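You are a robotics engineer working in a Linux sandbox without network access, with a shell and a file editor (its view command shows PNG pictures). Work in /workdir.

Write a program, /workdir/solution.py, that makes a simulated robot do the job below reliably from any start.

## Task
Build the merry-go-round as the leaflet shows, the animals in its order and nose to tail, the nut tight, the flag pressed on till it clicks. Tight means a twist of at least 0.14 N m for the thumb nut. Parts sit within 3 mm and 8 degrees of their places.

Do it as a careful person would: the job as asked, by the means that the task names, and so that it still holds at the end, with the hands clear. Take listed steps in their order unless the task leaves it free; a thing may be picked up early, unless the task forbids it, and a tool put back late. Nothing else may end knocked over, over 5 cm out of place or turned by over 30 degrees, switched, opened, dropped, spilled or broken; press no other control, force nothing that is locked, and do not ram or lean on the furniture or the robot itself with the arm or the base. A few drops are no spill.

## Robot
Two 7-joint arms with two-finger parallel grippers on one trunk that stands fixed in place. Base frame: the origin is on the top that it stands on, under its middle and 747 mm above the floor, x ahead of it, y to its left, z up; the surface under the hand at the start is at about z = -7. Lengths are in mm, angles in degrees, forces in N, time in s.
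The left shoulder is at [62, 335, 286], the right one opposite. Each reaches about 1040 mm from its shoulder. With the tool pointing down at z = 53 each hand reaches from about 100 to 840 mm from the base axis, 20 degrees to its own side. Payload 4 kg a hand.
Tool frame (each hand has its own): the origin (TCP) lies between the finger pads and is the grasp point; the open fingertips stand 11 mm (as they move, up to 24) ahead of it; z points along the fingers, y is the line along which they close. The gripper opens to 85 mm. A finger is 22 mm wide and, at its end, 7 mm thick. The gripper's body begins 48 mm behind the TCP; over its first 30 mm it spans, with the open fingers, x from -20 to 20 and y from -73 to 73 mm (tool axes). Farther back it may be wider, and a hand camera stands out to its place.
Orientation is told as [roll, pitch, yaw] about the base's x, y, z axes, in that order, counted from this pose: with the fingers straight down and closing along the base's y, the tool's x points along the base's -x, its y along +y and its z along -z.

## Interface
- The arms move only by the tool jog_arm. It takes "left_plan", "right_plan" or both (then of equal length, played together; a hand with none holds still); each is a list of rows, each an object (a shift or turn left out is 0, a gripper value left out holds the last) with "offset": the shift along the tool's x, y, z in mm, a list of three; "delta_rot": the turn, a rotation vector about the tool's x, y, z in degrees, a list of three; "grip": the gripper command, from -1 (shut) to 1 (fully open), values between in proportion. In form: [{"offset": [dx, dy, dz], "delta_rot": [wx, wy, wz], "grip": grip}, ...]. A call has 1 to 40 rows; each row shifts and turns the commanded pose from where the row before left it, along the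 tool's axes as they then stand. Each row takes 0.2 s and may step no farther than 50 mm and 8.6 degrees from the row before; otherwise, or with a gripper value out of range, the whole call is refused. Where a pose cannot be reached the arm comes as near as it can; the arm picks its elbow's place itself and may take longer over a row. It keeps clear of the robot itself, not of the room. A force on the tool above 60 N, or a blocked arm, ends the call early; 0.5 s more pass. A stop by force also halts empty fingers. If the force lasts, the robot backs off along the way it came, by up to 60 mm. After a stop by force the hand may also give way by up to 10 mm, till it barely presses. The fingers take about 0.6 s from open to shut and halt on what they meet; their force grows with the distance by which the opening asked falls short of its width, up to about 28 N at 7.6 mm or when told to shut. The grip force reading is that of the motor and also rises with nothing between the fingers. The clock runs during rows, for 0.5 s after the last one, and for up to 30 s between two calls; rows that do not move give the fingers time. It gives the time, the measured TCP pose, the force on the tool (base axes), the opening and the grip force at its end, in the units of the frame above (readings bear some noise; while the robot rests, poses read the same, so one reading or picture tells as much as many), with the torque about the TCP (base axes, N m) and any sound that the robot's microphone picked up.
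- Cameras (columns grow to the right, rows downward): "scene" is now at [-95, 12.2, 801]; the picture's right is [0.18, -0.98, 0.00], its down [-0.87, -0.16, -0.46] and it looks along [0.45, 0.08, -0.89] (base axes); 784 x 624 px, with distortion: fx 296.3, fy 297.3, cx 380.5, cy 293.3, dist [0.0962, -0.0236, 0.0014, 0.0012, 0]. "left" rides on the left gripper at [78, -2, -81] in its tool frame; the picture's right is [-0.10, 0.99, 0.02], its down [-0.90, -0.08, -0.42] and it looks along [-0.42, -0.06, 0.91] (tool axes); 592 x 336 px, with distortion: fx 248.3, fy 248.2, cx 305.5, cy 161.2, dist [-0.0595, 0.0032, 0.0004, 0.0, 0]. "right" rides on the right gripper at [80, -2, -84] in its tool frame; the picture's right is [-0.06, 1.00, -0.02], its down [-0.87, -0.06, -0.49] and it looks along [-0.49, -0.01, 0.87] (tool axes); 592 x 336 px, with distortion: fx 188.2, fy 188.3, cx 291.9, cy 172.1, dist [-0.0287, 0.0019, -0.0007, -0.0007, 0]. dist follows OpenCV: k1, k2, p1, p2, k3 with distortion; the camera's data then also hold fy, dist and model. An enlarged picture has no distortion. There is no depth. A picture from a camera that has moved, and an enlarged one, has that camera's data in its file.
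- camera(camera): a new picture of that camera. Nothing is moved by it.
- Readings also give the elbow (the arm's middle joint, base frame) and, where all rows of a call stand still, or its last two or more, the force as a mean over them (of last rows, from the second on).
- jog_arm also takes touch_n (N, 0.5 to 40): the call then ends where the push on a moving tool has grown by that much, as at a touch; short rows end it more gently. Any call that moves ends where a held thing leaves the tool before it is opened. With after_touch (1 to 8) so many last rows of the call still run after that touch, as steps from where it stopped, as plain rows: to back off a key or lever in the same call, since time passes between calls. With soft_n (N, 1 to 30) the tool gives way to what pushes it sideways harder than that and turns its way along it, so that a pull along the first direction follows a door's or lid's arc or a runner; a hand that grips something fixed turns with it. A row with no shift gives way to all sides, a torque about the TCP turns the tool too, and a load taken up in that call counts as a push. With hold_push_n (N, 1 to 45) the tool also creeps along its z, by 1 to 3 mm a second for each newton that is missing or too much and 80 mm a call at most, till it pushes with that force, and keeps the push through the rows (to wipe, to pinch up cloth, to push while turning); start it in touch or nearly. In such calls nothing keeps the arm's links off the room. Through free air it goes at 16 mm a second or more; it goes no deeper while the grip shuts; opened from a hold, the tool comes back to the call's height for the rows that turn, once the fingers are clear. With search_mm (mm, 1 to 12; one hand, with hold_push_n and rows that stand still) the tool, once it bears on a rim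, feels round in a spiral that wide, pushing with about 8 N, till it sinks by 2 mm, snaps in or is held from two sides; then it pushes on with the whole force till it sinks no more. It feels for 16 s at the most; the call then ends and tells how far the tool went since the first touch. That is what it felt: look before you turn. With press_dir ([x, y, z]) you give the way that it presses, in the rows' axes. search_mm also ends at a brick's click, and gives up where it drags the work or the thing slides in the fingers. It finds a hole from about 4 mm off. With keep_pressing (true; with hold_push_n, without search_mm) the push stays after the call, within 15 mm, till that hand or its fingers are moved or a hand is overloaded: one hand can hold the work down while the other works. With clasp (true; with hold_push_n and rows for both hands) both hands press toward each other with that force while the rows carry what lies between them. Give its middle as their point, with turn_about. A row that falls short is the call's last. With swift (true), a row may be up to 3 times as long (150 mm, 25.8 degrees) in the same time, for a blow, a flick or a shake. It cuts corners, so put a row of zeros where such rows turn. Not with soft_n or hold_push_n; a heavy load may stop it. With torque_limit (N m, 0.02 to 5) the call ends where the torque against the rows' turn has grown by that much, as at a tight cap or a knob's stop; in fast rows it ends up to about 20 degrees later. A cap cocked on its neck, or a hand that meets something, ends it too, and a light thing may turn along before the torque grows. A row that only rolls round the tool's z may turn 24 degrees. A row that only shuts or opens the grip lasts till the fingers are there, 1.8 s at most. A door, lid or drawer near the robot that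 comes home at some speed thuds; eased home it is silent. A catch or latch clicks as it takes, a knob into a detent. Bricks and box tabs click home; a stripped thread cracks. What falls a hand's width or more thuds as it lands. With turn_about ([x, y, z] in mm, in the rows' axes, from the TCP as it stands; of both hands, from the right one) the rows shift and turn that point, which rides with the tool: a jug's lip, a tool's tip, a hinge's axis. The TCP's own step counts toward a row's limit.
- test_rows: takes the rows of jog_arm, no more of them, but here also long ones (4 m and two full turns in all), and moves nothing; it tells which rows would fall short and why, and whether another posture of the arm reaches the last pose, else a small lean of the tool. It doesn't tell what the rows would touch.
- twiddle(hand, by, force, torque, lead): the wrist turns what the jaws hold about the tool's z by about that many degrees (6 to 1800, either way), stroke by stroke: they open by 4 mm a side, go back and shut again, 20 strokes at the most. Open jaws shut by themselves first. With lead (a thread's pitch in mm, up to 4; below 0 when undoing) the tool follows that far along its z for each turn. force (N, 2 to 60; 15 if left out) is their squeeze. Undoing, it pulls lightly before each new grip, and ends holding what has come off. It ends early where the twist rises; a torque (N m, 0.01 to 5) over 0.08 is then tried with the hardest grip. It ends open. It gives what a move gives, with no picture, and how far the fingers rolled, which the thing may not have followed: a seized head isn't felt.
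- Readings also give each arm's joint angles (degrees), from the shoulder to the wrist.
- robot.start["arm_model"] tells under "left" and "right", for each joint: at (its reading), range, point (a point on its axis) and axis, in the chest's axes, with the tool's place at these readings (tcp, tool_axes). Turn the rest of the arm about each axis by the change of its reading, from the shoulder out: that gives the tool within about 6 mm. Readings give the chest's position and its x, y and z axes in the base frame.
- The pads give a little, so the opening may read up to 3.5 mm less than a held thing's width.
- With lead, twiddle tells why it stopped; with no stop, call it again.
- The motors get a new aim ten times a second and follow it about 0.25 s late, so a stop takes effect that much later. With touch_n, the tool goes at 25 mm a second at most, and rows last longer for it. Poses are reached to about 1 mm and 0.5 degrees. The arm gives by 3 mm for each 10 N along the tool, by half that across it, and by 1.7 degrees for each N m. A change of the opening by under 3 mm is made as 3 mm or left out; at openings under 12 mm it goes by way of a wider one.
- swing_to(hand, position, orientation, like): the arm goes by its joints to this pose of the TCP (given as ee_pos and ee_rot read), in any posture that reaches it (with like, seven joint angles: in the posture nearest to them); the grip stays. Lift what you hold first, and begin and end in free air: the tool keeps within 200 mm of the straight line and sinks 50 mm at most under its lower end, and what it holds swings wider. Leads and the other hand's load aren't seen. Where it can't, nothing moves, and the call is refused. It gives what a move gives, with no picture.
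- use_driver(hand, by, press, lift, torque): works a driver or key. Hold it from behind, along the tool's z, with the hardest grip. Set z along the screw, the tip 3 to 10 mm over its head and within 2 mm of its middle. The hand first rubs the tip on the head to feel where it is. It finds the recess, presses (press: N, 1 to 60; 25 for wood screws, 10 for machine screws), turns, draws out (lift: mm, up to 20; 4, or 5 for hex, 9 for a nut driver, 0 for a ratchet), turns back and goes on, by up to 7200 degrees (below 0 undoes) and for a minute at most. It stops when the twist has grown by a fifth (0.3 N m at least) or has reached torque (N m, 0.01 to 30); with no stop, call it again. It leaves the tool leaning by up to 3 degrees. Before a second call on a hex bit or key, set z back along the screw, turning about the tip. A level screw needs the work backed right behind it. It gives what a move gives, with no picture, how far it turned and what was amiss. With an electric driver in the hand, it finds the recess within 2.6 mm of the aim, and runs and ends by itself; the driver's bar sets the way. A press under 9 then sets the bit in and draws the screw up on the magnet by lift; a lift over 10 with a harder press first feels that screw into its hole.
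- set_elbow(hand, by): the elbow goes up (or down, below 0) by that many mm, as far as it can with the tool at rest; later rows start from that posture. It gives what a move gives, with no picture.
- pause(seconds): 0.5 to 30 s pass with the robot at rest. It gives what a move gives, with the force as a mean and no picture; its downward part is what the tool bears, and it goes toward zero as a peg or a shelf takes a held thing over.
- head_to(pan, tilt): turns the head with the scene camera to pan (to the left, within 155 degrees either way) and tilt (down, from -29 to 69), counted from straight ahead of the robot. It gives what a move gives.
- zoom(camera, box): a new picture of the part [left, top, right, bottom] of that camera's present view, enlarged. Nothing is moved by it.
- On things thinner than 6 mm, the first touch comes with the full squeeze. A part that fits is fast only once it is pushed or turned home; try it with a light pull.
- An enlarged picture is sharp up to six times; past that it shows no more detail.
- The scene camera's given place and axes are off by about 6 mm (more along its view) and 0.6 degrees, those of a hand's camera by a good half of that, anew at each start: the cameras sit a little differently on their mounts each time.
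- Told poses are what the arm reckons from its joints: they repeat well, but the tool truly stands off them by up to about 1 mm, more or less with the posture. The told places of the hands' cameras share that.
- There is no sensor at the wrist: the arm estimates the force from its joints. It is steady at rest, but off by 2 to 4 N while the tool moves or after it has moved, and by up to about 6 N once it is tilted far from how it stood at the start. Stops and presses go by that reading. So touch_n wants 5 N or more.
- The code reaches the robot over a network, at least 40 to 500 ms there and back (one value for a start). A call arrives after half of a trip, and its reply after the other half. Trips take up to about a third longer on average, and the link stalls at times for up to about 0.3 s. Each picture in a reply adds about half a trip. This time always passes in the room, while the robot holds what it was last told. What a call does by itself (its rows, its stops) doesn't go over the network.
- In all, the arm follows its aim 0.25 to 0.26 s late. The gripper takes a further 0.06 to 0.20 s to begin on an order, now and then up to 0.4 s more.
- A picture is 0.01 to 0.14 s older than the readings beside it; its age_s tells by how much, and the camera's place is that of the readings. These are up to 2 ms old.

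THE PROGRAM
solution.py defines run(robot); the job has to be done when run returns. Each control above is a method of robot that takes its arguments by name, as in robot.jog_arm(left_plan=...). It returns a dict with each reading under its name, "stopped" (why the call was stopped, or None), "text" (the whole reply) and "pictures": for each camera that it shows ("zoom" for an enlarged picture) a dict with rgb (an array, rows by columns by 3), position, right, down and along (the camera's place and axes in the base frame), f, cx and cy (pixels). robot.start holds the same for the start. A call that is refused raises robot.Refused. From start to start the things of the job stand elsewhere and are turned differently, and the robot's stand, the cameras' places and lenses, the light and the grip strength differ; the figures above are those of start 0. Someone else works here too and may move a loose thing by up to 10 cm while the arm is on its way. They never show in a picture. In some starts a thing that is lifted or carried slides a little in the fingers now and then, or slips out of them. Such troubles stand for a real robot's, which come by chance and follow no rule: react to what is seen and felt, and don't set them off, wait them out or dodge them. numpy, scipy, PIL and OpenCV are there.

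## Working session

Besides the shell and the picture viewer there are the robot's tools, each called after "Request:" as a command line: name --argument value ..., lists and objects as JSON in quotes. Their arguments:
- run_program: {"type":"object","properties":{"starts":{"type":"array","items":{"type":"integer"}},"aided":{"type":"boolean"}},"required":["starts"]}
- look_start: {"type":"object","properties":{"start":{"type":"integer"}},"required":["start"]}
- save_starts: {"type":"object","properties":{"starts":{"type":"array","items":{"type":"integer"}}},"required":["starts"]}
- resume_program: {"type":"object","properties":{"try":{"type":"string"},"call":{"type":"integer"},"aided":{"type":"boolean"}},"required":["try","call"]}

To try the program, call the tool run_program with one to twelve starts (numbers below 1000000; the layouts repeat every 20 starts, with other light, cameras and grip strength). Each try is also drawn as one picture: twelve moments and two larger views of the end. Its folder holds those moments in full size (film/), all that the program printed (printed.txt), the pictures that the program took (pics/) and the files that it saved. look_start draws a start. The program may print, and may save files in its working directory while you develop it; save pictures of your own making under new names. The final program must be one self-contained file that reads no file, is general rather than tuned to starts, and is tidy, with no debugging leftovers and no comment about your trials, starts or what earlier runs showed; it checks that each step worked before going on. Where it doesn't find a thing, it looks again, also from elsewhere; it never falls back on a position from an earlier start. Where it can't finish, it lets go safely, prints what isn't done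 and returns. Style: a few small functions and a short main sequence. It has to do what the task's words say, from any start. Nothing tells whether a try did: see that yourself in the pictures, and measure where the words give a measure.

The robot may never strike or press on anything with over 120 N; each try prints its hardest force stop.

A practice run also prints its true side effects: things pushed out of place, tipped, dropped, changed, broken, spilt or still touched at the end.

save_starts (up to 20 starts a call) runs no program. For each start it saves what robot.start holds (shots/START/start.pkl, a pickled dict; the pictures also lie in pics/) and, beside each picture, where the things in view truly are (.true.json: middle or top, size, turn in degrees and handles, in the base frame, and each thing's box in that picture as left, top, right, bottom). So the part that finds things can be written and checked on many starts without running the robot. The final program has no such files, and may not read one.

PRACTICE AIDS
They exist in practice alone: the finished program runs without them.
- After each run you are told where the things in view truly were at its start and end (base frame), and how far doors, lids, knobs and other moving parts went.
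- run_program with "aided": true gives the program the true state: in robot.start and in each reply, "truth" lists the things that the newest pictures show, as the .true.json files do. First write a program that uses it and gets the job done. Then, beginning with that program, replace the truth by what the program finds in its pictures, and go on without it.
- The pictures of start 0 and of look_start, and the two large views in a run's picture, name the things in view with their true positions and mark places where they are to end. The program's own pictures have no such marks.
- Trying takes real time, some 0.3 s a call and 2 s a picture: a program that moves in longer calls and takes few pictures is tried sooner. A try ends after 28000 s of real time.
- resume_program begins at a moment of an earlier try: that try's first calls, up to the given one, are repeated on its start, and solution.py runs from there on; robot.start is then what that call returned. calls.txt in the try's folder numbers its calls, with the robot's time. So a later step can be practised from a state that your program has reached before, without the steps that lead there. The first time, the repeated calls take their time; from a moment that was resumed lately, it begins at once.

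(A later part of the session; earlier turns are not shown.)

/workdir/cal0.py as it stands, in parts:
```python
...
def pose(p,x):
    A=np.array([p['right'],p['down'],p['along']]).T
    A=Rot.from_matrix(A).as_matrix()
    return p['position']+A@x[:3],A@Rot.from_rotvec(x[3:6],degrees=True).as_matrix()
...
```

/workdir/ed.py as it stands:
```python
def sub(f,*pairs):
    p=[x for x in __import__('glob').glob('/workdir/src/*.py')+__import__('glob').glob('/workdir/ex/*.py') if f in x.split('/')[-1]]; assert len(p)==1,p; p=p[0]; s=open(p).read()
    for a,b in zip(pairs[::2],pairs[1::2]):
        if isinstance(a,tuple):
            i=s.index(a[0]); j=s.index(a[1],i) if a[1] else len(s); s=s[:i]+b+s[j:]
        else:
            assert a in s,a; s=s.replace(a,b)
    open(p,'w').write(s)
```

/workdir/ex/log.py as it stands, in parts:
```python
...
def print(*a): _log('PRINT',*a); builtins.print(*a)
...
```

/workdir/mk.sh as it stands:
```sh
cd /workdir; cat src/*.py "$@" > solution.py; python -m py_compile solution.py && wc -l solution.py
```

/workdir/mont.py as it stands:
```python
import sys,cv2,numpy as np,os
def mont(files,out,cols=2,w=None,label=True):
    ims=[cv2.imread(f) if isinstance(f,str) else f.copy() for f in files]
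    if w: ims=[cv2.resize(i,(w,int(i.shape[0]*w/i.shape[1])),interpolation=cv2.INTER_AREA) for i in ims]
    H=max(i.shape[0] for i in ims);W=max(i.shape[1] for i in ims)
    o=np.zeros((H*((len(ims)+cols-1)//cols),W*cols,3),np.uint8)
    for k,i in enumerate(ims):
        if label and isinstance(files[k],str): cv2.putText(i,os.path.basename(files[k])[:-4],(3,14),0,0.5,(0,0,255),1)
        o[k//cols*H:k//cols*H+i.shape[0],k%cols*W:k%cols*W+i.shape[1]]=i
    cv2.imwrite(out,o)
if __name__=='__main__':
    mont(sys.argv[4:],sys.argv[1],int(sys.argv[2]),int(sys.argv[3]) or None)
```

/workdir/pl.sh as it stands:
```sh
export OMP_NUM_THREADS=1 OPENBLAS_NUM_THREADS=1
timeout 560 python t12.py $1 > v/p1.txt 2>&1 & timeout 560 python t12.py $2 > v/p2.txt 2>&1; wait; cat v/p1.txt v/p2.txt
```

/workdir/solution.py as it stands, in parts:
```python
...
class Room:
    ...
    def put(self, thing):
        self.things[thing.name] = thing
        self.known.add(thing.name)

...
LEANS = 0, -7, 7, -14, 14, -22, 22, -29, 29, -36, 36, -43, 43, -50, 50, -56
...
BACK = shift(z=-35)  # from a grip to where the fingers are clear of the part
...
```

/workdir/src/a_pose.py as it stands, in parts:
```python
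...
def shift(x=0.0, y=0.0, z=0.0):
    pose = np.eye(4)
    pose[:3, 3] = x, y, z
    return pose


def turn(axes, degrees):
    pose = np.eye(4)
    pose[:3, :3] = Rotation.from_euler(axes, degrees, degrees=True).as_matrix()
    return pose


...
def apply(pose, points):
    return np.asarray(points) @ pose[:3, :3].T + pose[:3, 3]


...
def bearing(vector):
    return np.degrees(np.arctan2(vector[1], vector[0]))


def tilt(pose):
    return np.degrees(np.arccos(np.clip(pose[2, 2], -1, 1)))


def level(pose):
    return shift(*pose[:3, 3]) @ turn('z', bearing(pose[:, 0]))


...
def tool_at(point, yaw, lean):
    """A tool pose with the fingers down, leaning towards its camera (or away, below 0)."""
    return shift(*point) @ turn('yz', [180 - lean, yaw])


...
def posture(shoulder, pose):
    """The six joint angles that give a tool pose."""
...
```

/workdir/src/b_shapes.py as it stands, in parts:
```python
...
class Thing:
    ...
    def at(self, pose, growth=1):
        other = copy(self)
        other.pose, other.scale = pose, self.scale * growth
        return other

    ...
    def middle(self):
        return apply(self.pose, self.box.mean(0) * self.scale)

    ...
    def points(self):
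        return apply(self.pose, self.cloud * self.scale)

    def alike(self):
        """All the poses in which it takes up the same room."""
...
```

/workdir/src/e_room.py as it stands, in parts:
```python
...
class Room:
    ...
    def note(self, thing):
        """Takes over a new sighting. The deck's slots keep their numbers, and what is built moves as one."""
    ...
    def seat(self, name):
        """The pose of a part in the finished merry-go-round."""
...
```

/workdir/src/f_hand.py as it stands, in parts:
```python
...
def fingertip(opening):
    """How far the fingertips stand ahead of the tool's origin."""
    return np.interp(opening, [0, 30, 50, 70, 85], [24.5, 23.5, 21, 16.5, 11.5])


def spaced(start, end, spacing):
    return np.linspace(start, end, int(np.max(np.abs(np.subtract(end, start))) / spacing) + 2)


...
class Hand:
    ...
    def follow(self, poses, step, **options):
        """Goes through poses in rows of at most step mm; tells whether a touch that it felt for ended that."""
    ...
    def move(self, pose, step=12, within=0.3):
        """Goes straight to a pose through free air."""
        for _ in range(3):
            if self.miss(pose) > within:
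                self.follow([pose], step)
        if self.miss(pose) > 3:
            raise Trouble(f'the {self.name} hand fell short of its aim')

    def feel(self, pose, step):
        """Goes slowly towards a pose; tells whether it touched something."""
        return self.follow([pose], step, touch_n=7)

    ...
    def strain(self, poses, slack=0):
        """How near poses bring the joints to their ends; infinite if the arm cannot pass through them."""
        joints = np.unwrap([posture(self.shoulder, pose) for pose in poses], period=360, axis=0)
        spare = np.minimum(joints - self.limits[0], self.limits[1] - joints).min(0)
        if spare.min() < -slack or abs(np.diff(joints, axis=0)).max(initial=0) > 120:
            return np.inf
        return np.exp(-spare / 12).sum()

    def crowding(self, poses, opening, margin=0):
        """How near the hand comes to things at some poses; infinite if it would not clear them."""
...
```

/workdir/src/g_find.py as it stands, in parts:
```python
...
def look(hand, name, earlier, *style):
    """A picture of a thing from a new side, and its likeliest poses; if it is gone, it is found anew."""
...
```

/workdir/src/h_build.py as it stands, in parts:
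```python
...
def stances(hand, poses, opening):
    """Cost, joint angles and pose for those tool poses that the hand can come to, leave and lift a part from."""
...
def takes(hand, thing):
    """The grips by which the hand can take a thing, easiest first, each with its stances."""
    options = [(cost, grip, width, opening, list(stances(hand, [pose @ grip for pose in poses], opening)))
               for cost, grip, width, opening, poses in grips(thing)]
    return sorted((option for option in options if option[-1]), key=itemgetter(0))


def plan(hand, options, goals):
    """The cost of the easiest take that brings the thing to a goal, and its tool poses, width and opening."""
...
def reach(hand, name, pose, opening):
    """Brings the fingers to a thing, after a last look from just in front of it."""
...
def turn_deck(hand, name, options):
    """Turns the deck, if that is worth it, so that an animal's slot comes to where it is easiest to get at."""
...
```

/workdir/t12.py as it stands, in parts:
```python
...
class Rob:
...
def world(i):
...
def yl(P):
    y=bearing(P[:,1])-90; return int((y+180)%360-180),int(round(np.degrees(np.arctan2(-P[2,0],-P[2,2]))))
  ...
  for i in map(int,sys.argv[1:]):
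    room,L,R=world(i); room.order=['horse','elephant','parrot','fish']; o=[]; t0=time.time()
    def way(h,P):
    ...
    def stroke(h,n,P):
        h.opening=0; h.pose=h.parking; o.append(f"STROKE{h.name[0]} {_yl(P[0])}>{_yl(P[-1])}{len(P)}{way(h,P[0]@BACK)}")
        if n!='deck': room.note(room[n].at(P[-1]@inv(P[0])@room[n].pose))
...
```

View /workdir/start0/pics/000_scene.png

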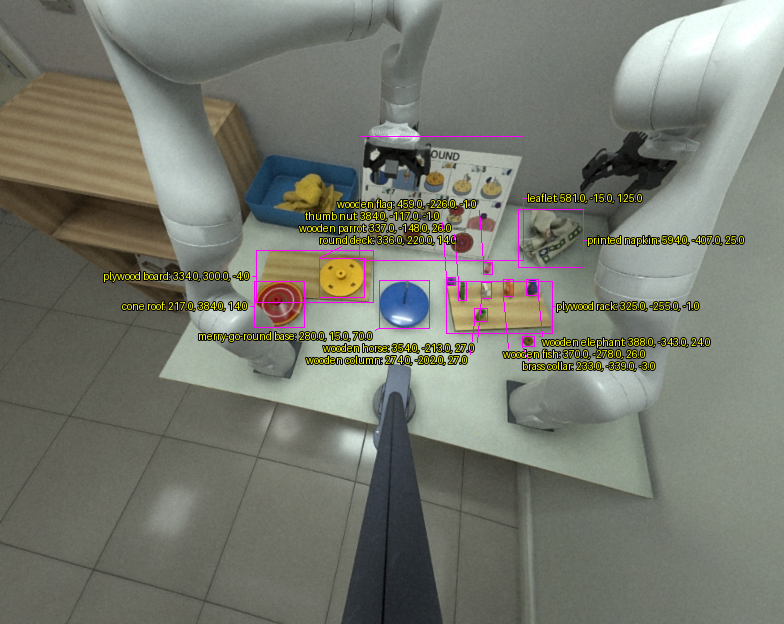

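```bash
cd /workdir && cat > t23.py <<'EOF'
from t12 import *
room,L,R=world(15); t=room['deck']; room.known.discard('collar')
seats=[s@turn('z',y) for s,y in product(t.at(room.seat('deck')).alike(),range(0,90,18))]
opt=takes(L,t)
c,(a,b,w,op)=plan(L,opt,seats); print(c,a[:3,3],posture(L.shoulder,a),b[:3,3],posture(L.shoulder,b),room.sides, t.middle, room['base'].middle)
L.pose=a; L.opening=w; L.held=t.at(inv(a)@t.pose); room.known.discard('deck')
goal=shift(z=room.table+161*t.scale+20-room.seat('deck')[2,3])@b
for P in a,goal:
  for h in 0,15,30,60,100,140,180,230,290:
    A=shift(z=h)@P; print(h,posture(L.shoulder,A),L.strain([P,A],5),[round(L.crowding([A],w,m),2) for m in (25,6,.5)])
EOF
python t23.py; cat dev.py tr.py
```

```text
3.8324080685468136 [359.35 296.42  39.59] [-51.61  50.68 131.3   65.91  49.17 177.65] [273.43 -43.43  60.02] [-30.01  52.37 102.25 -51.49  63.43 154.03] (np.float64(-671.0), np.float64(509.0)) [365. 308.  17.] [263.   -51.    72.62]
0 [-51.61  50.68 131.3   65.91  49.17 177.65] 1.1170825911811157 [inf, inf, inf]
15 [ -51.61   47.95  131.64   64.08   50.18 -179.53] 1.2626324987675444 [inf, inf, inf]
30 [ -51.61   45.22  131.86   62.24   51.31 -176.62] 1.4437244610149458 [inf, inf, inf]
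60 [ -51.61   39.75  131.9    58.64   53.99 -170.69] 1.9590831320716902 [inf, inf, inf]
100 [ -51.61   32.64  131.15   54.24   58.35 -162.8 ] inf [inf, np.float64(0.67), np.float64(0.04)]
140 [ -51.61   25.94  129.5    50.55   63.45 -155.23] inf [np.float64(0.37), np.float64(0.03), np.float64(0.02)]
180 [ -51.61   19.86  127.02   47.7    69.06 -148.16] inf [np.float64(0.08), np.float64(0.03), np.float64(0.02)]
230 [ -51.61   13.36  122.85   45.29   76.42 -140.06] inf [np.float64(0.07), np.float64(0.02), np.float64(0.02)]
290 [ -51.61    7.31  116.49   43.88   85.27 -131.25] inf [np.float64(0.07), np.float64(0.02), np.float64(0.01)]
0 [-30.01  35.74  99.27 -46.05  76.44 138.36] 0.12345549738842349 [inf, np.float64(0.13), np.float64(0.01)]
15 [-30.01  34.3   98.44 -45.68  78.02 136.69] 0.1307175965195586 [np.float64(0.63), np.float64(0.01), np.float64(0.01)]
30 [-30.01  32.94  97.51 -45.36  79.63 135.02] 0.13942513984754382 [np.float64(0.08), np.float64(0.01), np.float64(0.01)]
60 [-30.01  30.4   95.36 -44.85  82.94 131.66] 0.16135592295561205 [np.float64(0.05), np.float64(0.01), np.float64(0.01)]
100 [-30.01  27.46  91.9  -44.47  87.49 127.15] 0.20311066878397835 [np.float64(0.04), np.float64(0.01), np.float64(0.01)]
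140 [-30.01  25.07  87.75 -44.46  92.17 122.57] 0.26566911213538597 [np.float64(0.04), np.float64(0.01), np.float64(0.01)]
180 [-30.01  23.24  82.9  -44.83  96.92 117.86] 0.35951255781910374 [np.float64(0.04), np.float64(0.01), np.float64(0.01)]
230 [-30.01  21.82  75.74 -45.9  102.95 111.67] 0.5460120971739374 [np.float64(0.04), np.float64(0.01), np.float64(0.01)]
290 [-30.01  21.49  65.27 -48.27 110.32 103.42] 0.9449662662100237 [np.float64(0.04), np.float64(0.01), np.float64(0.01)]
import pickle,glob,time,sys
for f in sorted(glob.glob('/workdir/src/*.py')): exec(compile(open(f).read(),f,'exec'))
from mont import mont
np.set_printoptions(precision=2,suppress=True,linewidth=200)
class H: pass
def load(run):
    L=pickle.load(open(run+'/log.pkl','rb')); meta=L[0]; hands={}
    for n in ('left','right'):
        h=hands[n]=H(); h.name=n; h.mount=meta['mount'][n]; h.mount[:3,:3]=Rotation.from_matrix(h.mount[:3,:3]).as_matrix(); h.told=h.mount
        h.grey=np.median([p for p in L[1:] if p['hand']==n and p['tag']=='wide'][-1]['rgb'][:200,150:450].reshape(-1,3),0)
    P=[]
    for p in L[1:]:
        h=hands[p['hand']]; h.pose,h.opening=p['tool'],p['w']; q=Picture(h,p); q.tag=p['tag']; q.raw=p['rgb']; P.append(q)
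    return meta['truth'],hands,P
RUNS=sorted(glob.glob('/workdir/runs/01[67]_*'),key=lambda r:int(r.split('start')[1]))
def draw(p,*things,others=(),k=1):
    im=np.uint8(np.clip(p.rgb[...,::-1]*140*(.6+.4*p.clear[...,None])+30*(1-p.clear[...,None]),0,255)); im=cv2.resize(im,None,fx=k,fy=k,interpolation=cv2.INTER_CUBIC)
    for t in things:
        for u in p.outline(t,others)[1]: cv2.circle(im,tuple(np.int32(((u+.5)*k-.5)*8)),8,(255,255,0),-1,cv2.LINE_AA,3)
    return np.ascontiguousarray(im[::-1,::-1])
def profile(pairs_,reach=1.0):
    """per-circle offsets of lathe vertices"""
    acc={}
    for p,t,*o in pairs_:
        _,pts,pix,n=p.match(t,reach,*o); n=unit(n); pr=lambda q:p.project(apply(t.pose,q*t.scale)); u=pr(pts)
        e=((pix-u)*n).sum(1); jr=((pr(pts+unit(pts*[1,1,0]))-u)*n).sum(1); jz=((pr(pts+[0,0,1])-u)*n).sum(1); k=p.sharpness(t)
        for q,a,b,c in zip(pts,jr,jz,e):
            key=complex(round(np.hypot(*q[:2]),2),round(q[2],2))
            if abs(t.solids[0].outline-key).min()<.02: acc.setdefault(key,[]).append((a/k,b/k,c/k))
    for key,v in sorted(acc.items(),key=lambda kv:(kv[0].imag,kv[0].real)):
        v=np.array(v); x=least_squares(lambda x:np.r_[v[:,:2]@x-v[:,2],x*.3],[0,0],loss='cauchy',f_scale=.2).x
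        print(key,len(v),x,'mad',np.median(abs(v[:,:2]@x-v[:,2])).round(2))
import json,pickle,sys,glob
def truth(i):
    T={}
    for c in ('scene','left','right'):
        for t in json.load(open(f'shots/{i}/pics/000_{c}.true.json'))['things']: T[t['name']]=t
    return T
if __name__=='__main__':
    A={i:truth(i) for i in range(20)}
    names=[]
    for i in A:
        for n in A[i]:
            if n not in names: names.append(n)
    for n in names:
        print(n)
        for i in A:
            if n in A[i]:
                t=A[i][n]; print('  ',i,[int(x) for x in t['centre']],[int(x) for x in t.get('size',[])],t.get('yaw'),t.get('tilt'),t.get('foot_top_z'))
    for i in range(20):
        d=pickle.load(open(f'shots/{i}/start.pkl','rb'))
        print(i,d['left_ee_pos'],d['left_ee_rot'],d['right_ee_pos'],d['right_ee_rot'],d['head pan, tilt'],d['pictures']['scene']['position'],[d['pictures'][c]['f'] for c in ('scene','left','right')])
```

```bash
cd /workdir && python - <<'EOF'
from ed import sub
sub('f_hand', """period=360, axis=0)
""", """period=360, axis=0)
        joints[:, 5] -= 360 * round((joints[:, 5].min() + joints[:, 5].max()) / 720)
""")
sub('h_build', ("def turn_deck", "def carry"), '''def turn_deck(hand, name, options):
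    """Turns the deck, if that is worth it, so that an animal's slot comes to where it is easiest to get at."""
    room, stations, arcs = hand.room, [], []
    for _ in range(24):
        tip = room.seat(name) @ tool_at((0, -3, 5), 90, 10) @ shift(z=-fingertip(0))
        efforts = {each: each.crowding([tip, tip @ BACK], 0) for each in (hand, hand.partner)}
        stations.append((plan(hand, options, [room.seat(name)])[0], tip, efforts, copy(room.things)))
        room.note(room['deck'].at(level(room['deck'].pose) @ turn('z', 15)))
    for each, sense, count in product((hand, hand.partner), (1, -1), range(2, 24)):
        costs, tips, efforts, things = zip(*(stations[sense * k] for k in range(count)))
        effort = each.strain(tips) + max(map(itemgetter(each), efforts))
        arcs.append((costs[-1] + count / 30 + effort / 5, each, tips, things[-1]))
    cost, each, tips, things = min(arcs, key=itemgetter(0))
    if cost + 0.5 < stations[0][0]:
        stroke(each, 'deck', tips)
        room.things = things
        for part in room.built[2:]:
            look(each, part, [])


''')
EOF
cat > t24.py <<'EOF'
from t12 import *
i,name=sys.argv[1].split(':')
room,L,R=world(int(i)); room.order=['horse','elephant','parrot','fish']
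for n in ['collar','deck']+room.order[:room.order.index(name)]:
    room.note(room[n].at(room.seat(n))); room.built.append(n)
print({n:room[n].middle for n in room.known})
for H in R,L:
  opt=takes(H,room[name]); print(H.name,len(opt),sorted({yl(p[2]) for o in opt for p in o[-1]}))
  for k in range(24):
    tip = room.seat(name) @ tool_at((0, -3, 5), 90, 10) @ shift(z=-fingertip(0))
    print(int(bearing(room.seat(name)[:,0])),round(plan(H,opt,[room.seat(name)])[0],1),[(round(e.crowding([tip,tip@BACK],0),1),round(e.strain([tip]),1),int(posture(e.shoulder,tip)[5])) for e in (R,L)])
    room.note(room['deck'].at(level(room['deck'].pose) @ turn('z', 15)))
  break
EOF
python t24.py 6:elephant | sed 's/np.float64//g; s/array//g'
```

```text
{'flag': ([ 152., -192.,    3.]), 'collar': ([195.  , 124.  ,  14.93]), 'horse': ([194.57, 171.86,  49.86]), 'base': ([195.  , 124.  ,  68.05]), 'deck': ([195.  , 124.  ,  33.11]), 'fish': ([319., -78.,  24.]), 'nut': ([312.  ,  59.  ,  -2.78]), 'rack': ([ 283. , -114. ,   -2.3]), 'roof': ([219., 315.,  14.]), 'elephant': ([ 330., -212.,   23.]), 'leaflet': ([473.71, 121.1 , 127.79]), 'column': ([ 243.  , -102.  ,   25.46]), 'parrot': ([314., -12.,  24.])}
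right 128 [(-176, 0), (-176, 7), (-176, 14), (-176, 22), (-176, 29), (-176, 36), (-176, 43), (-176, 50), (4, -50), (4, -43), (4, -36), (4, -29), (4, -22), (4, -14), (4, -7), (4, 0)]
-90 inf [((1.0), inf, -80), ((1.0), inf, 42)]
-75 4.1 [(inf, inf, -93), (inf, inf, 46)]
-60 2.9 [(inf, inf, -109), (inf, inf, 43)]
-45 2.4 [(inf, inf, -129), (inf, inf, 38)]
-30 2.0 [(inf, inf, -153), (inf, (1.5), 31)]
-15 2.0 [((0.4), (2.0), 176), ((0.4), (1.1), 24)]
0 2.0 [((0.2), (1.3), 148), ((0.2), (0.9), 17)]
14 2.2 [((0.2), (0.9), 124), ((0.2), (0.7), 9)]
29 2.6 [((0.2), (0.7), 106), ((0.2), (0.6), 1)]
44 3.5 [((0.2), (0.5), 90), ((0.2), (0.5), -6)]
59 inf [((0.2), (0.4), 77), ((0.2), (0.5), -13)]
74 inf [((0.2), (0.3), 65), ((0.2), (0.5), -21)]
89 inf [((0.3), (0.3), 53), ((0.2), (0.7), -28)]
104 inf [((0.3), (0.4), 42), ((0.2), (0.8), -35)]
119 inf [((0.5), (0.4), 31), ((0.2), (1.2), -41)]
134 inf [(inf, (0.5), 20), ((0.2), inf, -45)]
149 inf [(inf, (0.6), 9), ((0.2), inf, -45)]
164 inf [(inf, (0.8), -1), ((0.2), inf, -35)]
179 inf [(inf, (1.0), -12), ((0.2), inf, -11)]
-165 inf [(inf, inf, -23), ((1.1), inf, 3)]
-150 inf [(inf, inf, -34), ((0.8), inf, 1)]
-135 inf [(inf, inf, -45), ((1.1), inf, -4)]
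-120 inf [((0.8), inf, -56), ((0.5), inf, 2)]
-105 inf [((0.3), inf, -67), ((0.3), inf, 25)]
```

```bash
cd /workdir && python - <<'EOF'
from ed import sub
sub('a_pose', '''def from_vector(six):''', '''def orbit(point, degrees):
    """A turn round the upright line through a point."""
    return shift(*point) @ turn('z', degrees) @ inv(shift(*point))


def from_vector(six):''')
sub('e_room', '''            for name in self.built:
                self.put(self[name].at(level(thing.pose) @ inv(level(before.pose)) @ self[name].pose))
''', '''            self.move_built(level(thing.pose) @ inv(level(before.pose)))
''', '''    def note(self, thing):''', '''    def move_built(self, motion):
        for name in self.built:
            self.put(self[name].at(motion @ self[name].pose))

    def note(self, thing):''')
sub('h_build', ("def stroke", "def carry"), '''def touches(point, leans):
    """Tool poses that bring the shut fingertips to just above a point."""
    return [tool_at(point + [0, 0, 4], yaw, lean) @ shift(-np.clip(lean / 2, -9, 9), 0, -fingertip(0))
            for yaw, lean in product(range(0, 360, 20), leans)]


def stroke(hand, name, poses):
    """Draws a thing along under the shut fingertips, which follow poses that lie just above it."""
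    reach(hand, name, poses[0], 0)
    hand.feel(shift(z=-10) @ hand.pose, 1)
    lowered = shift(*(hand.pose - poses[0])[:3, 3])
    hand.follow([lowered @ pose for pose in poses[1:]], 4, hold_push_n=6, press_dir=hand.down)
    hand.move(shift(z=20) @ hand.pose, within=2)


def turning_stroke(hand, angles):
    """The first of some angles by which a hand can turn the deck, with that hand and its tool poses."""
    room, axis = hand.room, hand.room['deck'].pose[:3, 3]
    tips = [tip for yaw in range(0, 360, 45) for tip in touches(apply(orbit(axis, yaw), room.seat('fish')[:3, 3]), [0])]
    starts = sorted(((cost, each, tip) for each in (hand, hand.partner) for cost, _, tip in stances(each, tips, 0)),
                    key=itemgetter(0))
    with room.without(room.built):  # what is built keeps its distance, as it turns with the hand
        for angle, (_, each, tip) in product(angles, starts):
            arc = [orbit(axis, part) @ tip for part in spaced(0, angle, 15)]
            if each.strain(arc) < 3 and each.crowding(arc + [arc[-1] @ BACK], 0) < np.inf:
                return angle, each, arc
    return 0, hand, []


def turn_deck(hand, name, options):
    """Turns the deck, if that is worth it, so that an animal's slot comes to where it is easiest to get at."""
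    room, axis, costs = hand.room, hand.room['deck'].pose[:3, 3], {}
    for angle in range(0, 360, 15):
        costs[(angle + 180) % 360 - 180] = plan(hand, options, [room.seat(name)])[0] + min(angle, 360 - angle) / 450
        room.move_built(orbit(axis, 15))
    angle, hand, arc = turning_stroke(hand, sorted((a for a in costs if costs[a] + 0.6 < costs[0]), key=costs.get))
    if angle:
        stroke(hand, 'deck', arc)
        room.move_built(orbit(axis, angle))
        for part in room.built[2:]:
            look(hand, part, [])


''', ('''    top = thing.points[thing''', '''    moves = ['''), '''    top = thing.points[thing.points[:, 2] > thing.points[:, 2].max() - 2].mean(0)
    tips = touches(top, LEANS) if np.ptp(thing.points[:, 2]) < 38 else []
    options = [(cost - tilt(pose) / 20, pose) for cost, _, pose in stances(hand, tips, 0)]
''')
sub('e_room', '''    def gap(self''', '''    @contextmanager
    def without(self, names):
        known, self.known = self.known, self.known - set(names)
        yield
        self.known = known

    def gap(self''')
sub('a_pose','import suppress','import contextmanager, suppress')
sub('h_build', '''    angle, hand, arc = turning_stroke(hand, sorted((a for a in costs if costs[a] + 0.6 < costs[0]), key=costs.get))
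    if angle:
''','''    better = sorted((angle for angle in costs if costs[angle] + 0.6 < costs[0]), key=costs.get)
    way = better and turning_stroke(hand, better)
    if way:
        angle, hand, arc = way
''', '''    return 0, hand, []
''','')
EOF
sed -i 's/x=max(380,min(room\[.deck.\].middle\[0\],room\[.roof.\].middle\[0\])+85)/x=max(420,max(room["deck"].middle[0],room["roof"].middle[0])+85)/' t12.py
bash pl.sh "2 3 6 7" "15 19 13 5"
```

```text
2 coll (-120,36)r>(-180,36) m6 | deck (31,-36)l>(36,-36) | STROKEl (120,0)>(-15,0)11 | hors (178,22)x-10>(171,22) | STROKEl (-140,0)>(130,0)8 | elep (0,-22)x10>(-8,-22) | parr (-2,-22)x8>(81,-22) | fish (178,0)x-9>(-2,0) RACK | fish (178,29)x-8>(171,29) | colu (-40,-36)r>(-40,-36) | roof (20,-29)l>(20,-29) | nut (140,43)r>(140,43) m6 | flag (176,-2)r>(-68,-22) RACK | flag (22,-28)r>(120,68) 127
3 coll (-180,43)r>(140,43) | deck (123,36)l>(-180,36) | hors (-8,0)x-9>(172,0) RACK | hors (172,22)x-8>(-108,22) m6 | elep (-8,-22)x10>(-18,-22) | !!parrot | fish (172,14)x-5>(-8,14) RACK | fish (-8,-29)x7>(-18,-29) | colu (-20,-36)r>(-40,-36) | roof (20,-22)l>(20,-22) | nut (-20,-14)r>(-20,-14) | STROKEr (-180,22)>(-180,22)2 | flag (-27,-14)r>(106,-14) RACK | flag (16,-20)r>(120,76) 178
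6 coll (-180,43)r>(160,43) | deck (175,43)l>(-180,43) | hors (4,-29)x9>(0,-29) | STROKEr (-40,0)>(35,0)7 | elep (4,-29)x5>(-15,-29) | STROKEr (-20,0)>(-109,0)8 | parr (4,-29)x8>(-15,-29) | STROKEr (-20,0)>(-109,0)8 | fish (7,-29)x8>(-15,-29) | colu (-20,-36)r>(-20,-36) | roof (160,36)l>(-180,36) | nut (-40,-14)r>(-20,-14) | flag (11,-48)r>(140,47) 85
7 coll (120,36)r>(140,36) | deck (56,-36)l>(36,-36) | STROKEl (20,0)>(95,0)7 | hors (-6,-29)x9>(-33,-29) | STROKEl (140,0)>(64,0)7 | elep (-6,-22)x10>(-18,-22) | parr (174,22)x-8>(-108,22) | fish (174,0)x-9>(-6,0) RACK | fish (174,29)x-8>(161,29) | colu (-40,-36)r>(-40,-36) | roof (140,29)l>(-160,29) | nut (20,-14)r>(80,-14) | STROKEr (160,22)>(160,22)2 | flag (-46,-42)r>(108,-22) RACK | flag (18,-20)r>(120,76) 164
15 coll (-180,36)r>(160,36) | deck (82,36)l>(-162,36) | STROKEl (-120,0)>(90,0)12 | hors (5,-22)x10>(84,-22) | elep (-175,22)x-6>(173,22) | STROKEr (0,0)>(-89,0)8 | parr (5,-22)x10>(-6,-22) | STROKEl (0,0)>(75,0)7 | fish (5,-22)x8>(-21,-22) | colu (-20,-36)r>(-20,-36) | roof (0,-14)l>(0,-14) | nut (-20,-29)r>(-19,-29) | flag (-157,-20)r>(120,76) 110
19 coll (-160,36)r>(-180,36) | deck (61,-36)l>(36,-36) | hors (-5,0)x-10>(172,0) RACK | hors (172,29)x-8>(-179,29) | elep (-8,-22)x10>(90,-22) | parr (172,0)x-9>(-8,0) RACK | parr (172,29)x-8>(-180,29) | fish (172,22)x-8>(90,22) | colu (-40,-36)r>(-40,-36) | roof (20,-14)l>(20,-14) | STROKEr (-160,7)>(-160,7)2 | nut (-17,-14)r>(0,-14) | flag (28,-6)l>(-74,14) RACK NOWAY | flag (16,-28)r>(120,68) 170
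13 coll (-59,36)r>(160,36) | deck (98,43)l>(-144,43) | hors (8,-22)x9>(90,-22) | elep (-172,29)x-5>(179,29) | parr (9,-22)x9>(89,-22) | fish (8,-22)x8>(0,-22) | colu (-40,-29)r>(-40,-29) | roof (20,-22)l>(20,-22) | nut (-40,-14)r>(-40,-14) | flag (114,1)r>(120,97) 144
```

```bash
cd /workdir && cat > t24.py <<'EOF'
from t12 import *
i,name=sys.argv[1].split(':')
room,L,R=world(int(i)); room.order=['horse','elephant','parrot','fish']
for n in ['collar','deck']+room.order[:room.order.index(name)]:
    room.note(room[n].at(room.seat(n))); room.built.append(n)
print({n:room[n].middle.round() for n in room.known},room.sides)
for H in R,L:
  opt=takes(H,room[name]); print(H.name,len(opt),sorted({yl(p[2]) for o in opt for p in o[-1]}))
  o=[]
  for k in range(24):
    o.append((int(bearing(room.seat(name)[:,0])),float(round(plan(H,opt,[room.seat(name)])[0],1))))
    room.note(room['deck'].at(level(room['deck'].pose) @ turn('z', 15)))
  print(o)
axis=room['deck'].pose[:3,3]
for yaw in range(0,360,30):
  p=apply(orbit(axis,yaw),axis+[50,0,10])
  print(yaw,[[len(list(stances(e,touches(p,[l]),0))) for l in (0,-15,15,-30)] for e in (R,L)])
EOF
python t24.py 3:parrot | sed 's/np.float64//g; s/array//g'
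```

```text
{'deck': ([239.,  60.,  33.]), 'horse': ([285.,  60.,  49.]), 'flag': ([ 254., -373.,   -2.]), 'column': ([ 247., -197.,   25.]), 'fish': ([ 305., -321.,   24.]), 'elephant': ([237., 106.,  46.]), 'parrot': ([ 314., -257.,   24.]), 'rack': ([ 281., -220.,   -2.]), 'roof': ([300., 289.,  15.]), 'nut': ([ 370., -256.,   -2.]), 'collar': ([239.,  60.,  15.]), 'leaflet': ([507.,  43., 129.]), 'base': ([239.,  60.,  66.])} ((-560.0), (620.0))
right 128 [(-10, -56), (-10, -50), (-10, -43), (-10, -36), (-10, -29), (-10, -22), (-10, -14), (-10, -7), (-10, 0), (170, 0), (170, 7), (170, 14), (170, 22), (170, 29), (170, 36), (170, 43), (170, 50)]
[(-90, 6.7), (-75, inf), (-60, inf), (-45, inf), (-30, inf), (-15, inf), (0, inf), (15, inf), (29, inf), (45, inf), (60, inf), (75, inf), (90, 3.6), (105, 2.9), (120, 2.5), (135, 2.3), (150, 2.3), (165, 2.4), (-179, 2.5), (-164, 2.8), (-149, 3.2), (-134, 4.1), (-119, inf), (-104, inf)]
left 0 []
[(-89, inf), (-74, inf), (-59, inf), (-44, inf), (-29, inf), (-14, inf), (0, inf), (15, inf), (30, inf), (45, inf), (60, inf), (75, inf), (90, inf), (105, inf), (120, inf), (135, inf), (150, inf), (165, inf), (-179, inf), (-164, inf), (-149, inf), (-134, inf), (-119, inf), (-104, inf)]
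0 [[0, 0, 0, 0], [0, 0, 0, 0]]
30 [[0, 0, 0, 0], [0, 0, 0, 0]]
60 [[0, 0, 0, 0], [0, 0, 0, 0]]
90 [[0, 0, 0, 0], [0, 0, 0, 0]]
120 [[0, 0, 0, 0], [0, 0, 0, 0]]
150 [[2, 0, 0, 0], [2, 0, 0, 0]]
180 [[1, 0, 0, 0], [1, 1, 1, 0]]
210 [[2, 0, 0, 1], [2, 2, 2, 2]]
240 [[1, 2, 2, 2], [1, 5, 5, 4]]
270 [[2, 3, 3, 5], [2, 6, 6, 6]]
300 [[1, 5, 5, 5], [1, 7, 7, 7]]
330 [[0, 0, 0, 0], [0, 0, 0, 0]]
```

```bash
cd /workdir && python - <<'EOF'
from ed import sub
sub('h_build', '''    tips = [tip for yaw in range(0, 360, 45) for tip in touches(apply(orbit(axis, yaw), room.seat('fish')[:3, 3]), [0])]
''','''    rim = apply(room['deck'].pose, np.array([60, 0, 10]) * room['deck'].scale)
    tips = [tip for yaw in range(0, 360, 45) for tip in touches(apply(orbit(axis, yaw), rim), (0, -22, 22))]
''', '''for pose in lookouts''' if False else '''each.strain(arc) < 3 and''', '''each.strain(arc) < 4 and''')
EOF
bash pl.sh "3 0 1 4" "8 9 10 11"
```

```text
3 coll (-180,43)r>(140,43) | deck (123,36)l>(-180,36) | STROKEl (-180,22)>(-105,22)7 | hors (-8,-29)x8>(-33,-29) | STROKEr (160,22)>(85,22)7 | elep (-8,-22)x10>(-18,-22) | STROKEr (-40,0)>(-145,0)9 | parr (-10,-29)x6>(-33,-29) | STROKEr (160,0)>(85,0)7 | fish (-8,-22)x8>(-18,-22) | colu (-20,-36)r>(-40,-36) | roof (20,-22)l>(20,-22) | nut (-20,-14)r>(-20,-14) | STROKEr (-180,22)>(-180,22)2 | flag (-27,-14)r>(106,-14) RACK | flag (16,-20)r>(120,76) 153
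0 coll (160,36)r>(140,36) | deck (115,36)l>(-162,36) | STROKEl (-140,22)>(55,22)13 | hors (14,-29)x9>(-21,-29) | STROKEl (-140,22)>(55,22)13 | elep (14,-22)x6>(84,-22) | STROKEr (140,0)>(-55,0)13 | parr (14,-29)x9>(-21,-29) | STROKEr (160,22)>(-110,22)8 | fish (-166,22)x-8>(159,22) | colu (-20,-36)r>(-40,-36) | roof (-180,36)l>(-160,36) | nut (20,-14)r>(20,-14) | flag (-24,-13)r>(120,83) 138
1 coll (100,36)r>(140,36) | deck (145,36)l>(-162,36) | STROKEl (-160,22)>(140,22)6 | hors (12,-22)x9>(84,-22) | STROKEr (160,22)>(-110,22)8 | elep (-168,-22)x6>(-96,-22) m6 | parr (17,-29)x8>(-6,-29) | fish (12,-22)x9>(84,-22) | colu (-20,-36)r>(-40,-36) | roof (20,-22)l>(20,-22) | nut (-20,-14)r>(-20,-14) | flag (-31,-20)r>(120,76) 169
8 coll (-140,36)r>(160,36) | deck (129,36)l>(-162,36) | hors (12,-22)x11>(-36,-22) | STROKEl (-140,22)>(70,22)12 | elep (12,-22)x7>(83,-22) | STROKEl (-160,22)>(35,22)13 | parr (12,-22)x11>(8,-22) | STROKEl (-160,22)>(-115,22)5 | fish (-168,29)x-3>(143,29) | colu (-40,-36)r>(-40,-36) | roof (20,-22)l>(20,-22) | nut (-180,22)r>(160,22) | flag (46,-9)r>(-54,-29) RACK | flag (35,-20)r>(120,76) 163
9 coll (140,36)r>(140,36) | deck (172,36)l>(-162,36) | hors (-9,-22)x11>(-18,-22) | STROKEl (160,22)>(-95,22)9 | elep (-9,22)x-7>(176,22) | STROKEl (-160,22)>(95,22)9 | parr (-9,-29)x4>(-18,-29) | STROKEl (-180,22)>(-105,22)7 | fish (-9,-29)x3>(-33,-29) | colu (-40,-36)r>(-40,-36) | roof (40,-22)l>(20,-22) | nut (-140,36)r>(140,36) | flag (-168,35)r>(-40,-61) 141
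10 coll (-180,36)r>(160,36) | deck (15,-36)l>(36,-36) | hors (8,-22)x9>(36,-22) | elep (10,-29)x5>(-54,-29) | parr (-175,22)x-9>(-144,22) | STROKEl (-160,22)>(-115,22)5 | fish (-172,22)x-10>(171,22) | colu (-20,-36)r>(-40,-36) | roof (-180,29)l>(-160,29) | nut (-40,-22)r>(-40,-22) | flag (-59,-29)r>(120,68) 116
11 coll (-80,36)r>(-180,36) | deck (96,36)l>(-162,36) | STROKEr (160,22)>(-95,22)9 | hors (-2,-29)x8>(-21,-29) | STROKEr (-180,22)>(-90,22)8 | elep (0,-22)x10>(-21,-22) | STROKEr (160,22)>(-95,22)9 | parr (-180,29)x-8>(173,29) | STROKEr (-180,22)>(-105,22)7 | fish (177,22)x-8>(158,22) | colu (-40,-29)r>(-20,-29) | roof (160,29)l>(-160,29) | nut (-180,36)r>(160,36) | flag (47,-19)r>(120,76) 132
```

```bash
cd /workdir && sed -i 's/costs\[angle\] + 0.6 < costs\[0\]/costs[angle] + 1 < costs[0]/' src/h_build.py && bash mk.sh ex/log.py && df -h /workdir | tail -1 && du -sh runs
```

```text
1371 solution.py
/dev/vda        252G  2.9G   79G   4% /
1.4G	runs
```

Request:
run_program --starts '[3,6,13,15]' --aided true

```text
start 3: the program ran to its end; ended at 19 s after 8 calls; force stops 0; side effects: none; picture: runs/027_start3/film.png
truly, at the start (base frame, mm): merry-go-round base middle [239.0, 60.0, 66.0], turned -92.0 degrees; round deck middle [305.0, 442.0, 13.0], turned 15.0 degrees; cone roof middle [300.0, 289.0, 15.0], turned 61.0 degrees; wooden horse middle [322.0, -193.0, 25.0], turned 172.0 degrees; wooden elephant middle [329.0, -129.0, 22.0], turned 172.0 degrees; wooden parrot middle [314.0, -257.0, 24.0], turned 170.0 degrees; wooden fish middle [305.0, -321.0, 24.0], turned 172.0 degrees; brass collar middle [70.0, -138.0, -3.0], turned 116.0 degrees; wooden column middle [247.0, -197.0, 25.0], turned -86.0 degrees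; thumb nut middle [370.0, -256.0, -2.0], turned -9.0 degrees; wooden flag middle [254.0, -373.0, -2.0], turned -26.0 degrees; printed napkin middle [519.0, -368.0, 25.0], its own corners [[557.0, -347.0, -1.0], [529.0, -442.0, 6.0], [442.0, -313.0, 36.0], [519.0, -283.0, -8.0]], 18% lying open; leaflet middle [525.0, 41.0, 125.0], turned -97.0 degrees; plywood rack middle [281.0, -220.0, -2.0], turned -98.0 degrees
truly, at the end (base frame, mm): merry-go-round base middle [239.0, 60.0, 66.0], turned -92.0 degrees; round deck middle [305.0, 442.0, 13.0], turned 15.0 degrees; cone roof middle [300.0, 289.0, 15.0], turned 61.0 degrees; wooden horse middle [322.0, -193.0, 25.0], turned 172.0 degrees; wooden elephant middle [329.0, -129.0, 22.0], turned 172.0 degrees; wooden parrot middle [314.0, -257.0, 24.0], turned 170.0 degrees; wooden fish middle [305.0, -321.0, 24.0], turned 172.0 degrees; brass collar middle [70.0, -138.0, -3.0], turned 116.0 degrees; wooden column middle [247.0, -197.0, 25.0], turned -86.0 degrees; thumb nut middle [370.0, -256.0, -2.0], turned -9.0 degrees; wooden flag middle [254.0, -373.0, -2.0], turned -26.0 degrees; printed napkin middle [519.0, -368.0, 25.0], its own corners [[557.0, -347.0, -1.0], [529.0, -442.0, 6.0], [442.0, -313.0, 36.0], [519.0, -283.0, -8.0]], 18% lying open; plywood board middle [312.0, 374.0, -4.0], turned -80.0 degrees; yellow t-shirt middle [562.0, 439.0, 28.0], its own corners (two of the hem, then the upper outer ends) [[642.0, 438.0, -3.0], [569.0, 435.0, -3.0], [520.0, 541.0, -3.0], [612.0, 359.0, -3.0]], the middle of its top edge [480.0, 468.0, 1.0], 20% lying open; plastic tub middle [566.0, 448.0, 37.0], turned -94.0 degrees; plywood rack middle [281.0, -220.0, -2.0], turned -98.0 degrees
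Stopped: the right hand has no clear way.

start 6: the program ran to its end; ended at 1097 s after 629 calls; force stops 0; side effects: none; picture: runs/027_start6/film.png
truly, at the start (base frame, mm): merry-go-round base middle [195.0, 124.0, 68.0], turned -95.0 degrees; round deck middle [195.0, 480.0, 12.0], turned 85.0 degrees; cone roof middle [219.0, 315.0, 14.0], turned 155.0 degrees; wooden horse middle [323.0, -145.0, 25.0], turned -176.0 degrees; wooden elephant middle [330.0, -212.0, 23.0], turned 4.0 degrees; wooden parrot middle [314.0, -12.0, 24.0], turned 4.0 degrees; wooden fish middle [319.0, -78.0, 24.0], turned 7.0 degrees; brass collar middle [169.0, -299.0, -4.0], turned -74.0 degrees; wooden column middle [243.0, -102.0, 25.0], turned 91.0 degrees; thumb nut middle [312.0, 59.0, -3.0], turned 11.0 degrees; wooden flag middle [152.0, -192.0, 3.0], turned 104.0 degrees; leaflet middle [492.0, 124.0, 124.0], turned -81.0 degrees; printed napkin middle [529.0, -267.0, 24.0], its own corners [[565.0, -242.0, -1.0], [549.0, -340.0, 5.0], [447.0, -223.0, 35.0], [519.0, -184.0, -9.0]], 18% lying open; plywood rack middle [283.0, -114.0, -2.0], turned -86.0 degrees; plywood board middle [242.0, 411.0, -5.0], turned -83.0 degrees
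truly, at the end (base frame, mm): merry-go-round base middle [195.0, 124.0, 68.0], turned -95.0 degrees; round deck middle [195.0, 124.0, 33.0], turned 87.0 degrees; cone roof middle [219.0, 315.0, 14.0], turned 155.0 degrees; wooden horse middle [243.0, 122.0, 50.0], turned 87.0 degrees; wooden elephant middle [195.0, 172.0, 47.0], turned 178.0 degrees; wooden parrot middle [147.0, 127.0, 49.0], turned -92.0 degrees; wooden fish middle [217.0, 72.0, 47.0], turned -8.0 degrees; wooden column middle [243.0, -102.0, 25.0], turned 91.0 degrees; thumb nut middle [312.0, 59.0, -3.0], turned 11.0 degrees; wooden flag middle [152.0, -192.0, 3.0], turned 104.0 degrees; leaflet middle [492.0, 124.0, 124.0], turned -81.0 degrees; printed napkin middle [529.0, -267.0, 24.0], its own corners [[565.0, -242.0, -1.0], [549.0, -340.0, 5.0], [447.0, -223.0, 35.0], [519.0, -184.0, -9.0]], 18% lying open; plywood rack middle [283.0, -114.0, -2.0], turned -87.0 degrees
Trying again: not found: fish.
Trying again: not found: fish.
Trying again: not found: fish.
CRASH ", line 793, in spot
    picture = hand.picture(guesses[0].middle, room[name].size.max() / 2 + reach + 8)
  File "solution.py", line 1341, in _picture
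    if len(_P)>330: raise SystemError('too many pictures')
                    ^^^^^^^^^^^^^^^^^^^^^^^^^^^^^^^^^^^^^^
SystemError: too many pictures

start 13: the program ran to its end; ended at 19 s after 8 calls; force stops 0; side effects: none; picture: runs/027_start13/film.png
truly, at the start (base frame, mm): merry-go-round base middle [286.0, 43.0, 75.0], turned -83.0 degrees; round deck middle [324.0, 430.0, 22.0], turned 152.0 degrees; cone roof middle [299.0, 223.0, 23.0], turned -130.0 degrees; wooden horse middle [406.0, -189.0, 34.0], turned -172.0 degrees; wooden elephant middle [426.0, -318.0, 31.0], turned 8.0 degrees; wooden parrot middle [397.0, -124.0, 32.0], turned 9.0 degrees; wooden fish middle [416.0, -253.0, 32.0], turned -172.0 degrees; brass collar middle [443.0, -30.0, 5.0], turned -101.0 degrees; wooden column middle [350.0, -193.0, 34.0], turned -179.0 degrees; thumb nut middle [500.0, -315.0, 6.0], turned 0.0 degrees; wooden flag middle [298.0, -74.0, 6.0], turned -155.0 degrees; leaflet middle [569.0, 60.0, 133.0], turned -85.0 degrees; plywood rack middle [374.0, -226.0, 6.0], turned -82.0 degrees; printed napkin middle [628.0, -344.0, 33.0], its own corners [[663.0, -317.0, 7.0], [650.0, -415.0, 14.0], [545.0, -302.0, 44.0], [616.0, -260.0, 0.0]], 18% lying open; plywood board middle [333.0, 327.0, 4.0], turned -82.0 degrees
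truly, at the end (base frame, mm): merry-go-round base middle [286.0, 43.0, 75.0], turned -83.0 degrees; round deck middle [324.0, 430.0, 22.0], turned 152.0 degrees; cone roof middle [299.0, 223.0, 23.0], turned -130.0 degrees; wooden horse middle [406.0, -189.0, 34.0], turned -172.0 degrees; wooden elephant middle [426.0, -318.0, 31.0], turned 8.0 degrees; wooden parrot middle [397.0, -124.0, 32.0], turned 9.0 degrees; wooden fish middle [416.0, -253.0, 32.0], turned -172.0 degrees; brass collar middle [443.0, -30.0, 5.0], turned -101.0 degrees; wooden column middle [350.0, -193.0, 34.0], turned -179.0 degrees; thumb nut middle [500.0, -315.0, 6.0], turned 0.0 degrees; wooden flag middle [298.0, -74.0, 6.0], turned -155.0 degrees; plywood board middle [333.0, 327.0, 4.0], turned -82.0 degrees; yellow t-shirt middle [546.0, 460.0, 36.0], its own corners (two of the hem, then the upper outer ends) [[625.0, 472.0, 5.0], [553.0, 457.0, 5.0], [489.0, 554.0, 5.0], [608.0, 389.0, 5.0]], the middle of its top edge [461.0, 476.0, 9.0], 20% lying open; plastic tub middle [548.0, 470.0, 44.0], turned -85.0 degrees; plywood rack middle [374.0, -226.0, 6.0], turned -82.0 degrees; printed napkin middle [628.0, -344.0, 33.0], its own corners [[663.0, -317.0, 7.0], [650.0, -415.0, 14.0], [545.0, -302.0, 44.0], [616.0, -260.0, 0.0]], 18% lying open
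Stopped: the right hand has no clear way.

start 15: the program ran to its end; ended at 1918 s after 979 calls; force stops 0; side effects: none; picture: runs/027_start15/film.png
truly, at the start (base frame, mm): merry-go-round base middle [263.0, -51.0, 73.0], turned -99.0 degrees; round deck middle [365.0, 308.0, 17.0], turned -62.0 degrees; cone roof middle [325.0, 138.0, 19.0], turned 141.0 degrees; wooden horse middle [353.0, -324.0, 30.0], turned -175.0 degrees; wooden elephant middle [361.0, -391.0, 27.0], turned 5.0 degrees; wooden parrot middle [341.0, -189.0, 29.0], turned 5.0 degrees; wooden fish middle [347.0, -256.0, 28.0], turned -175.0 degrees; brass collar middle [225.0, -507.0, 0.0], turned 1.0 degrees; wooden column middle [276.0, -266.0, 30.0], turned -162.0 degrees; thumb nut middle [252.0, -318.0, 15.0], turned -76.0 degrees; wooden flag middle [381.0, -365.0, 15.0], turned -69.0 degrees; leaflet middle [552.0, -58.0, 128.0], turned -105.0 degrees; printed napkin middle [530.0, -474.0, 28.0], its own corners [[569.0, -455.0, 3.0], [537.0, -549.0, 9.0], [456.0, -416.0, 40.0], [534.0, -390.0, -5.0]], 18% lying open; plywood rack middle [312.0, -293.0, 2.0], turned -85.0 degrees
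truly, at the end (base frame, mm): merry-go-round base middle [266.0, -56.0, 73.0], turned -94.0 degrees; round deck middle [266.0, -56.0, 38.0], turned 8.0 degrees; cone roof middle [266.0, -57.0, 109.0], turned 140.0 degrees; wooden horse middle [259.0, -9.0, 55.0], turned -172.0 degrees; wooden elephant middle [219.0, -66.0, 52.0], turned -82.0 degrees; wooden parrot middle [272.0, -104.0, 54.0], turned 8.0 degrees; wooden fish middle [314.0, -50.0, 53.0], turned 100.0 degrees; thumb nut middle [266.0, -56.0, 131.0], turned -138.0 degrees; wooden flag middle [263.0, -61.0, 162.0], turned -129.0 degrees; plywood board middle [360.0, 244.0, -1.0], turned -87.0 degrees; printed napkin middle [530.0, -474.0, 28.0], its own corners [[569.0, -455.0, 3.0], [537.0, -549.0, 9.0], [456.0, -416.0, 40.0], [534.0, -390.0, -5.0]], 18% lying open; plywood rack middle [311.0, -293.0, 2.0], turned -85.0 degrees; yellow t-shirt middle [607.0, 331.0, 31.0], its own corners (two of the hem, then the upper outer ends) [[687.0, 326.0, 1.0], [614.0, 326.0, 1.0], [569.0, 434.0, 1.0], [654.0, 248.0, 1.0]], the middle of its top edge [526.0, 363.0, 4.0], 20% lying open; plastic tub middle [612.0, 339.0, 44.0], turned -96.0 degrees; leaflet middle [552.0, -58.0, 128.0], turned -105.0 degrees
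Trying again: not found: elephant.
CRASH ", line 793, in spot
    picture = hand.picture(guesses[0].middle, room[name].size.max() / 2 + reach + 8)
  File "solution.py", line 1341, in _picture
    if len(_P)>330: raise SystemError('too many pictures')
                    ^^^^^^^^^^^^^^^^^^^^^^^^^^^^^^^^^^^^^^
SystemError: too many pictures
```

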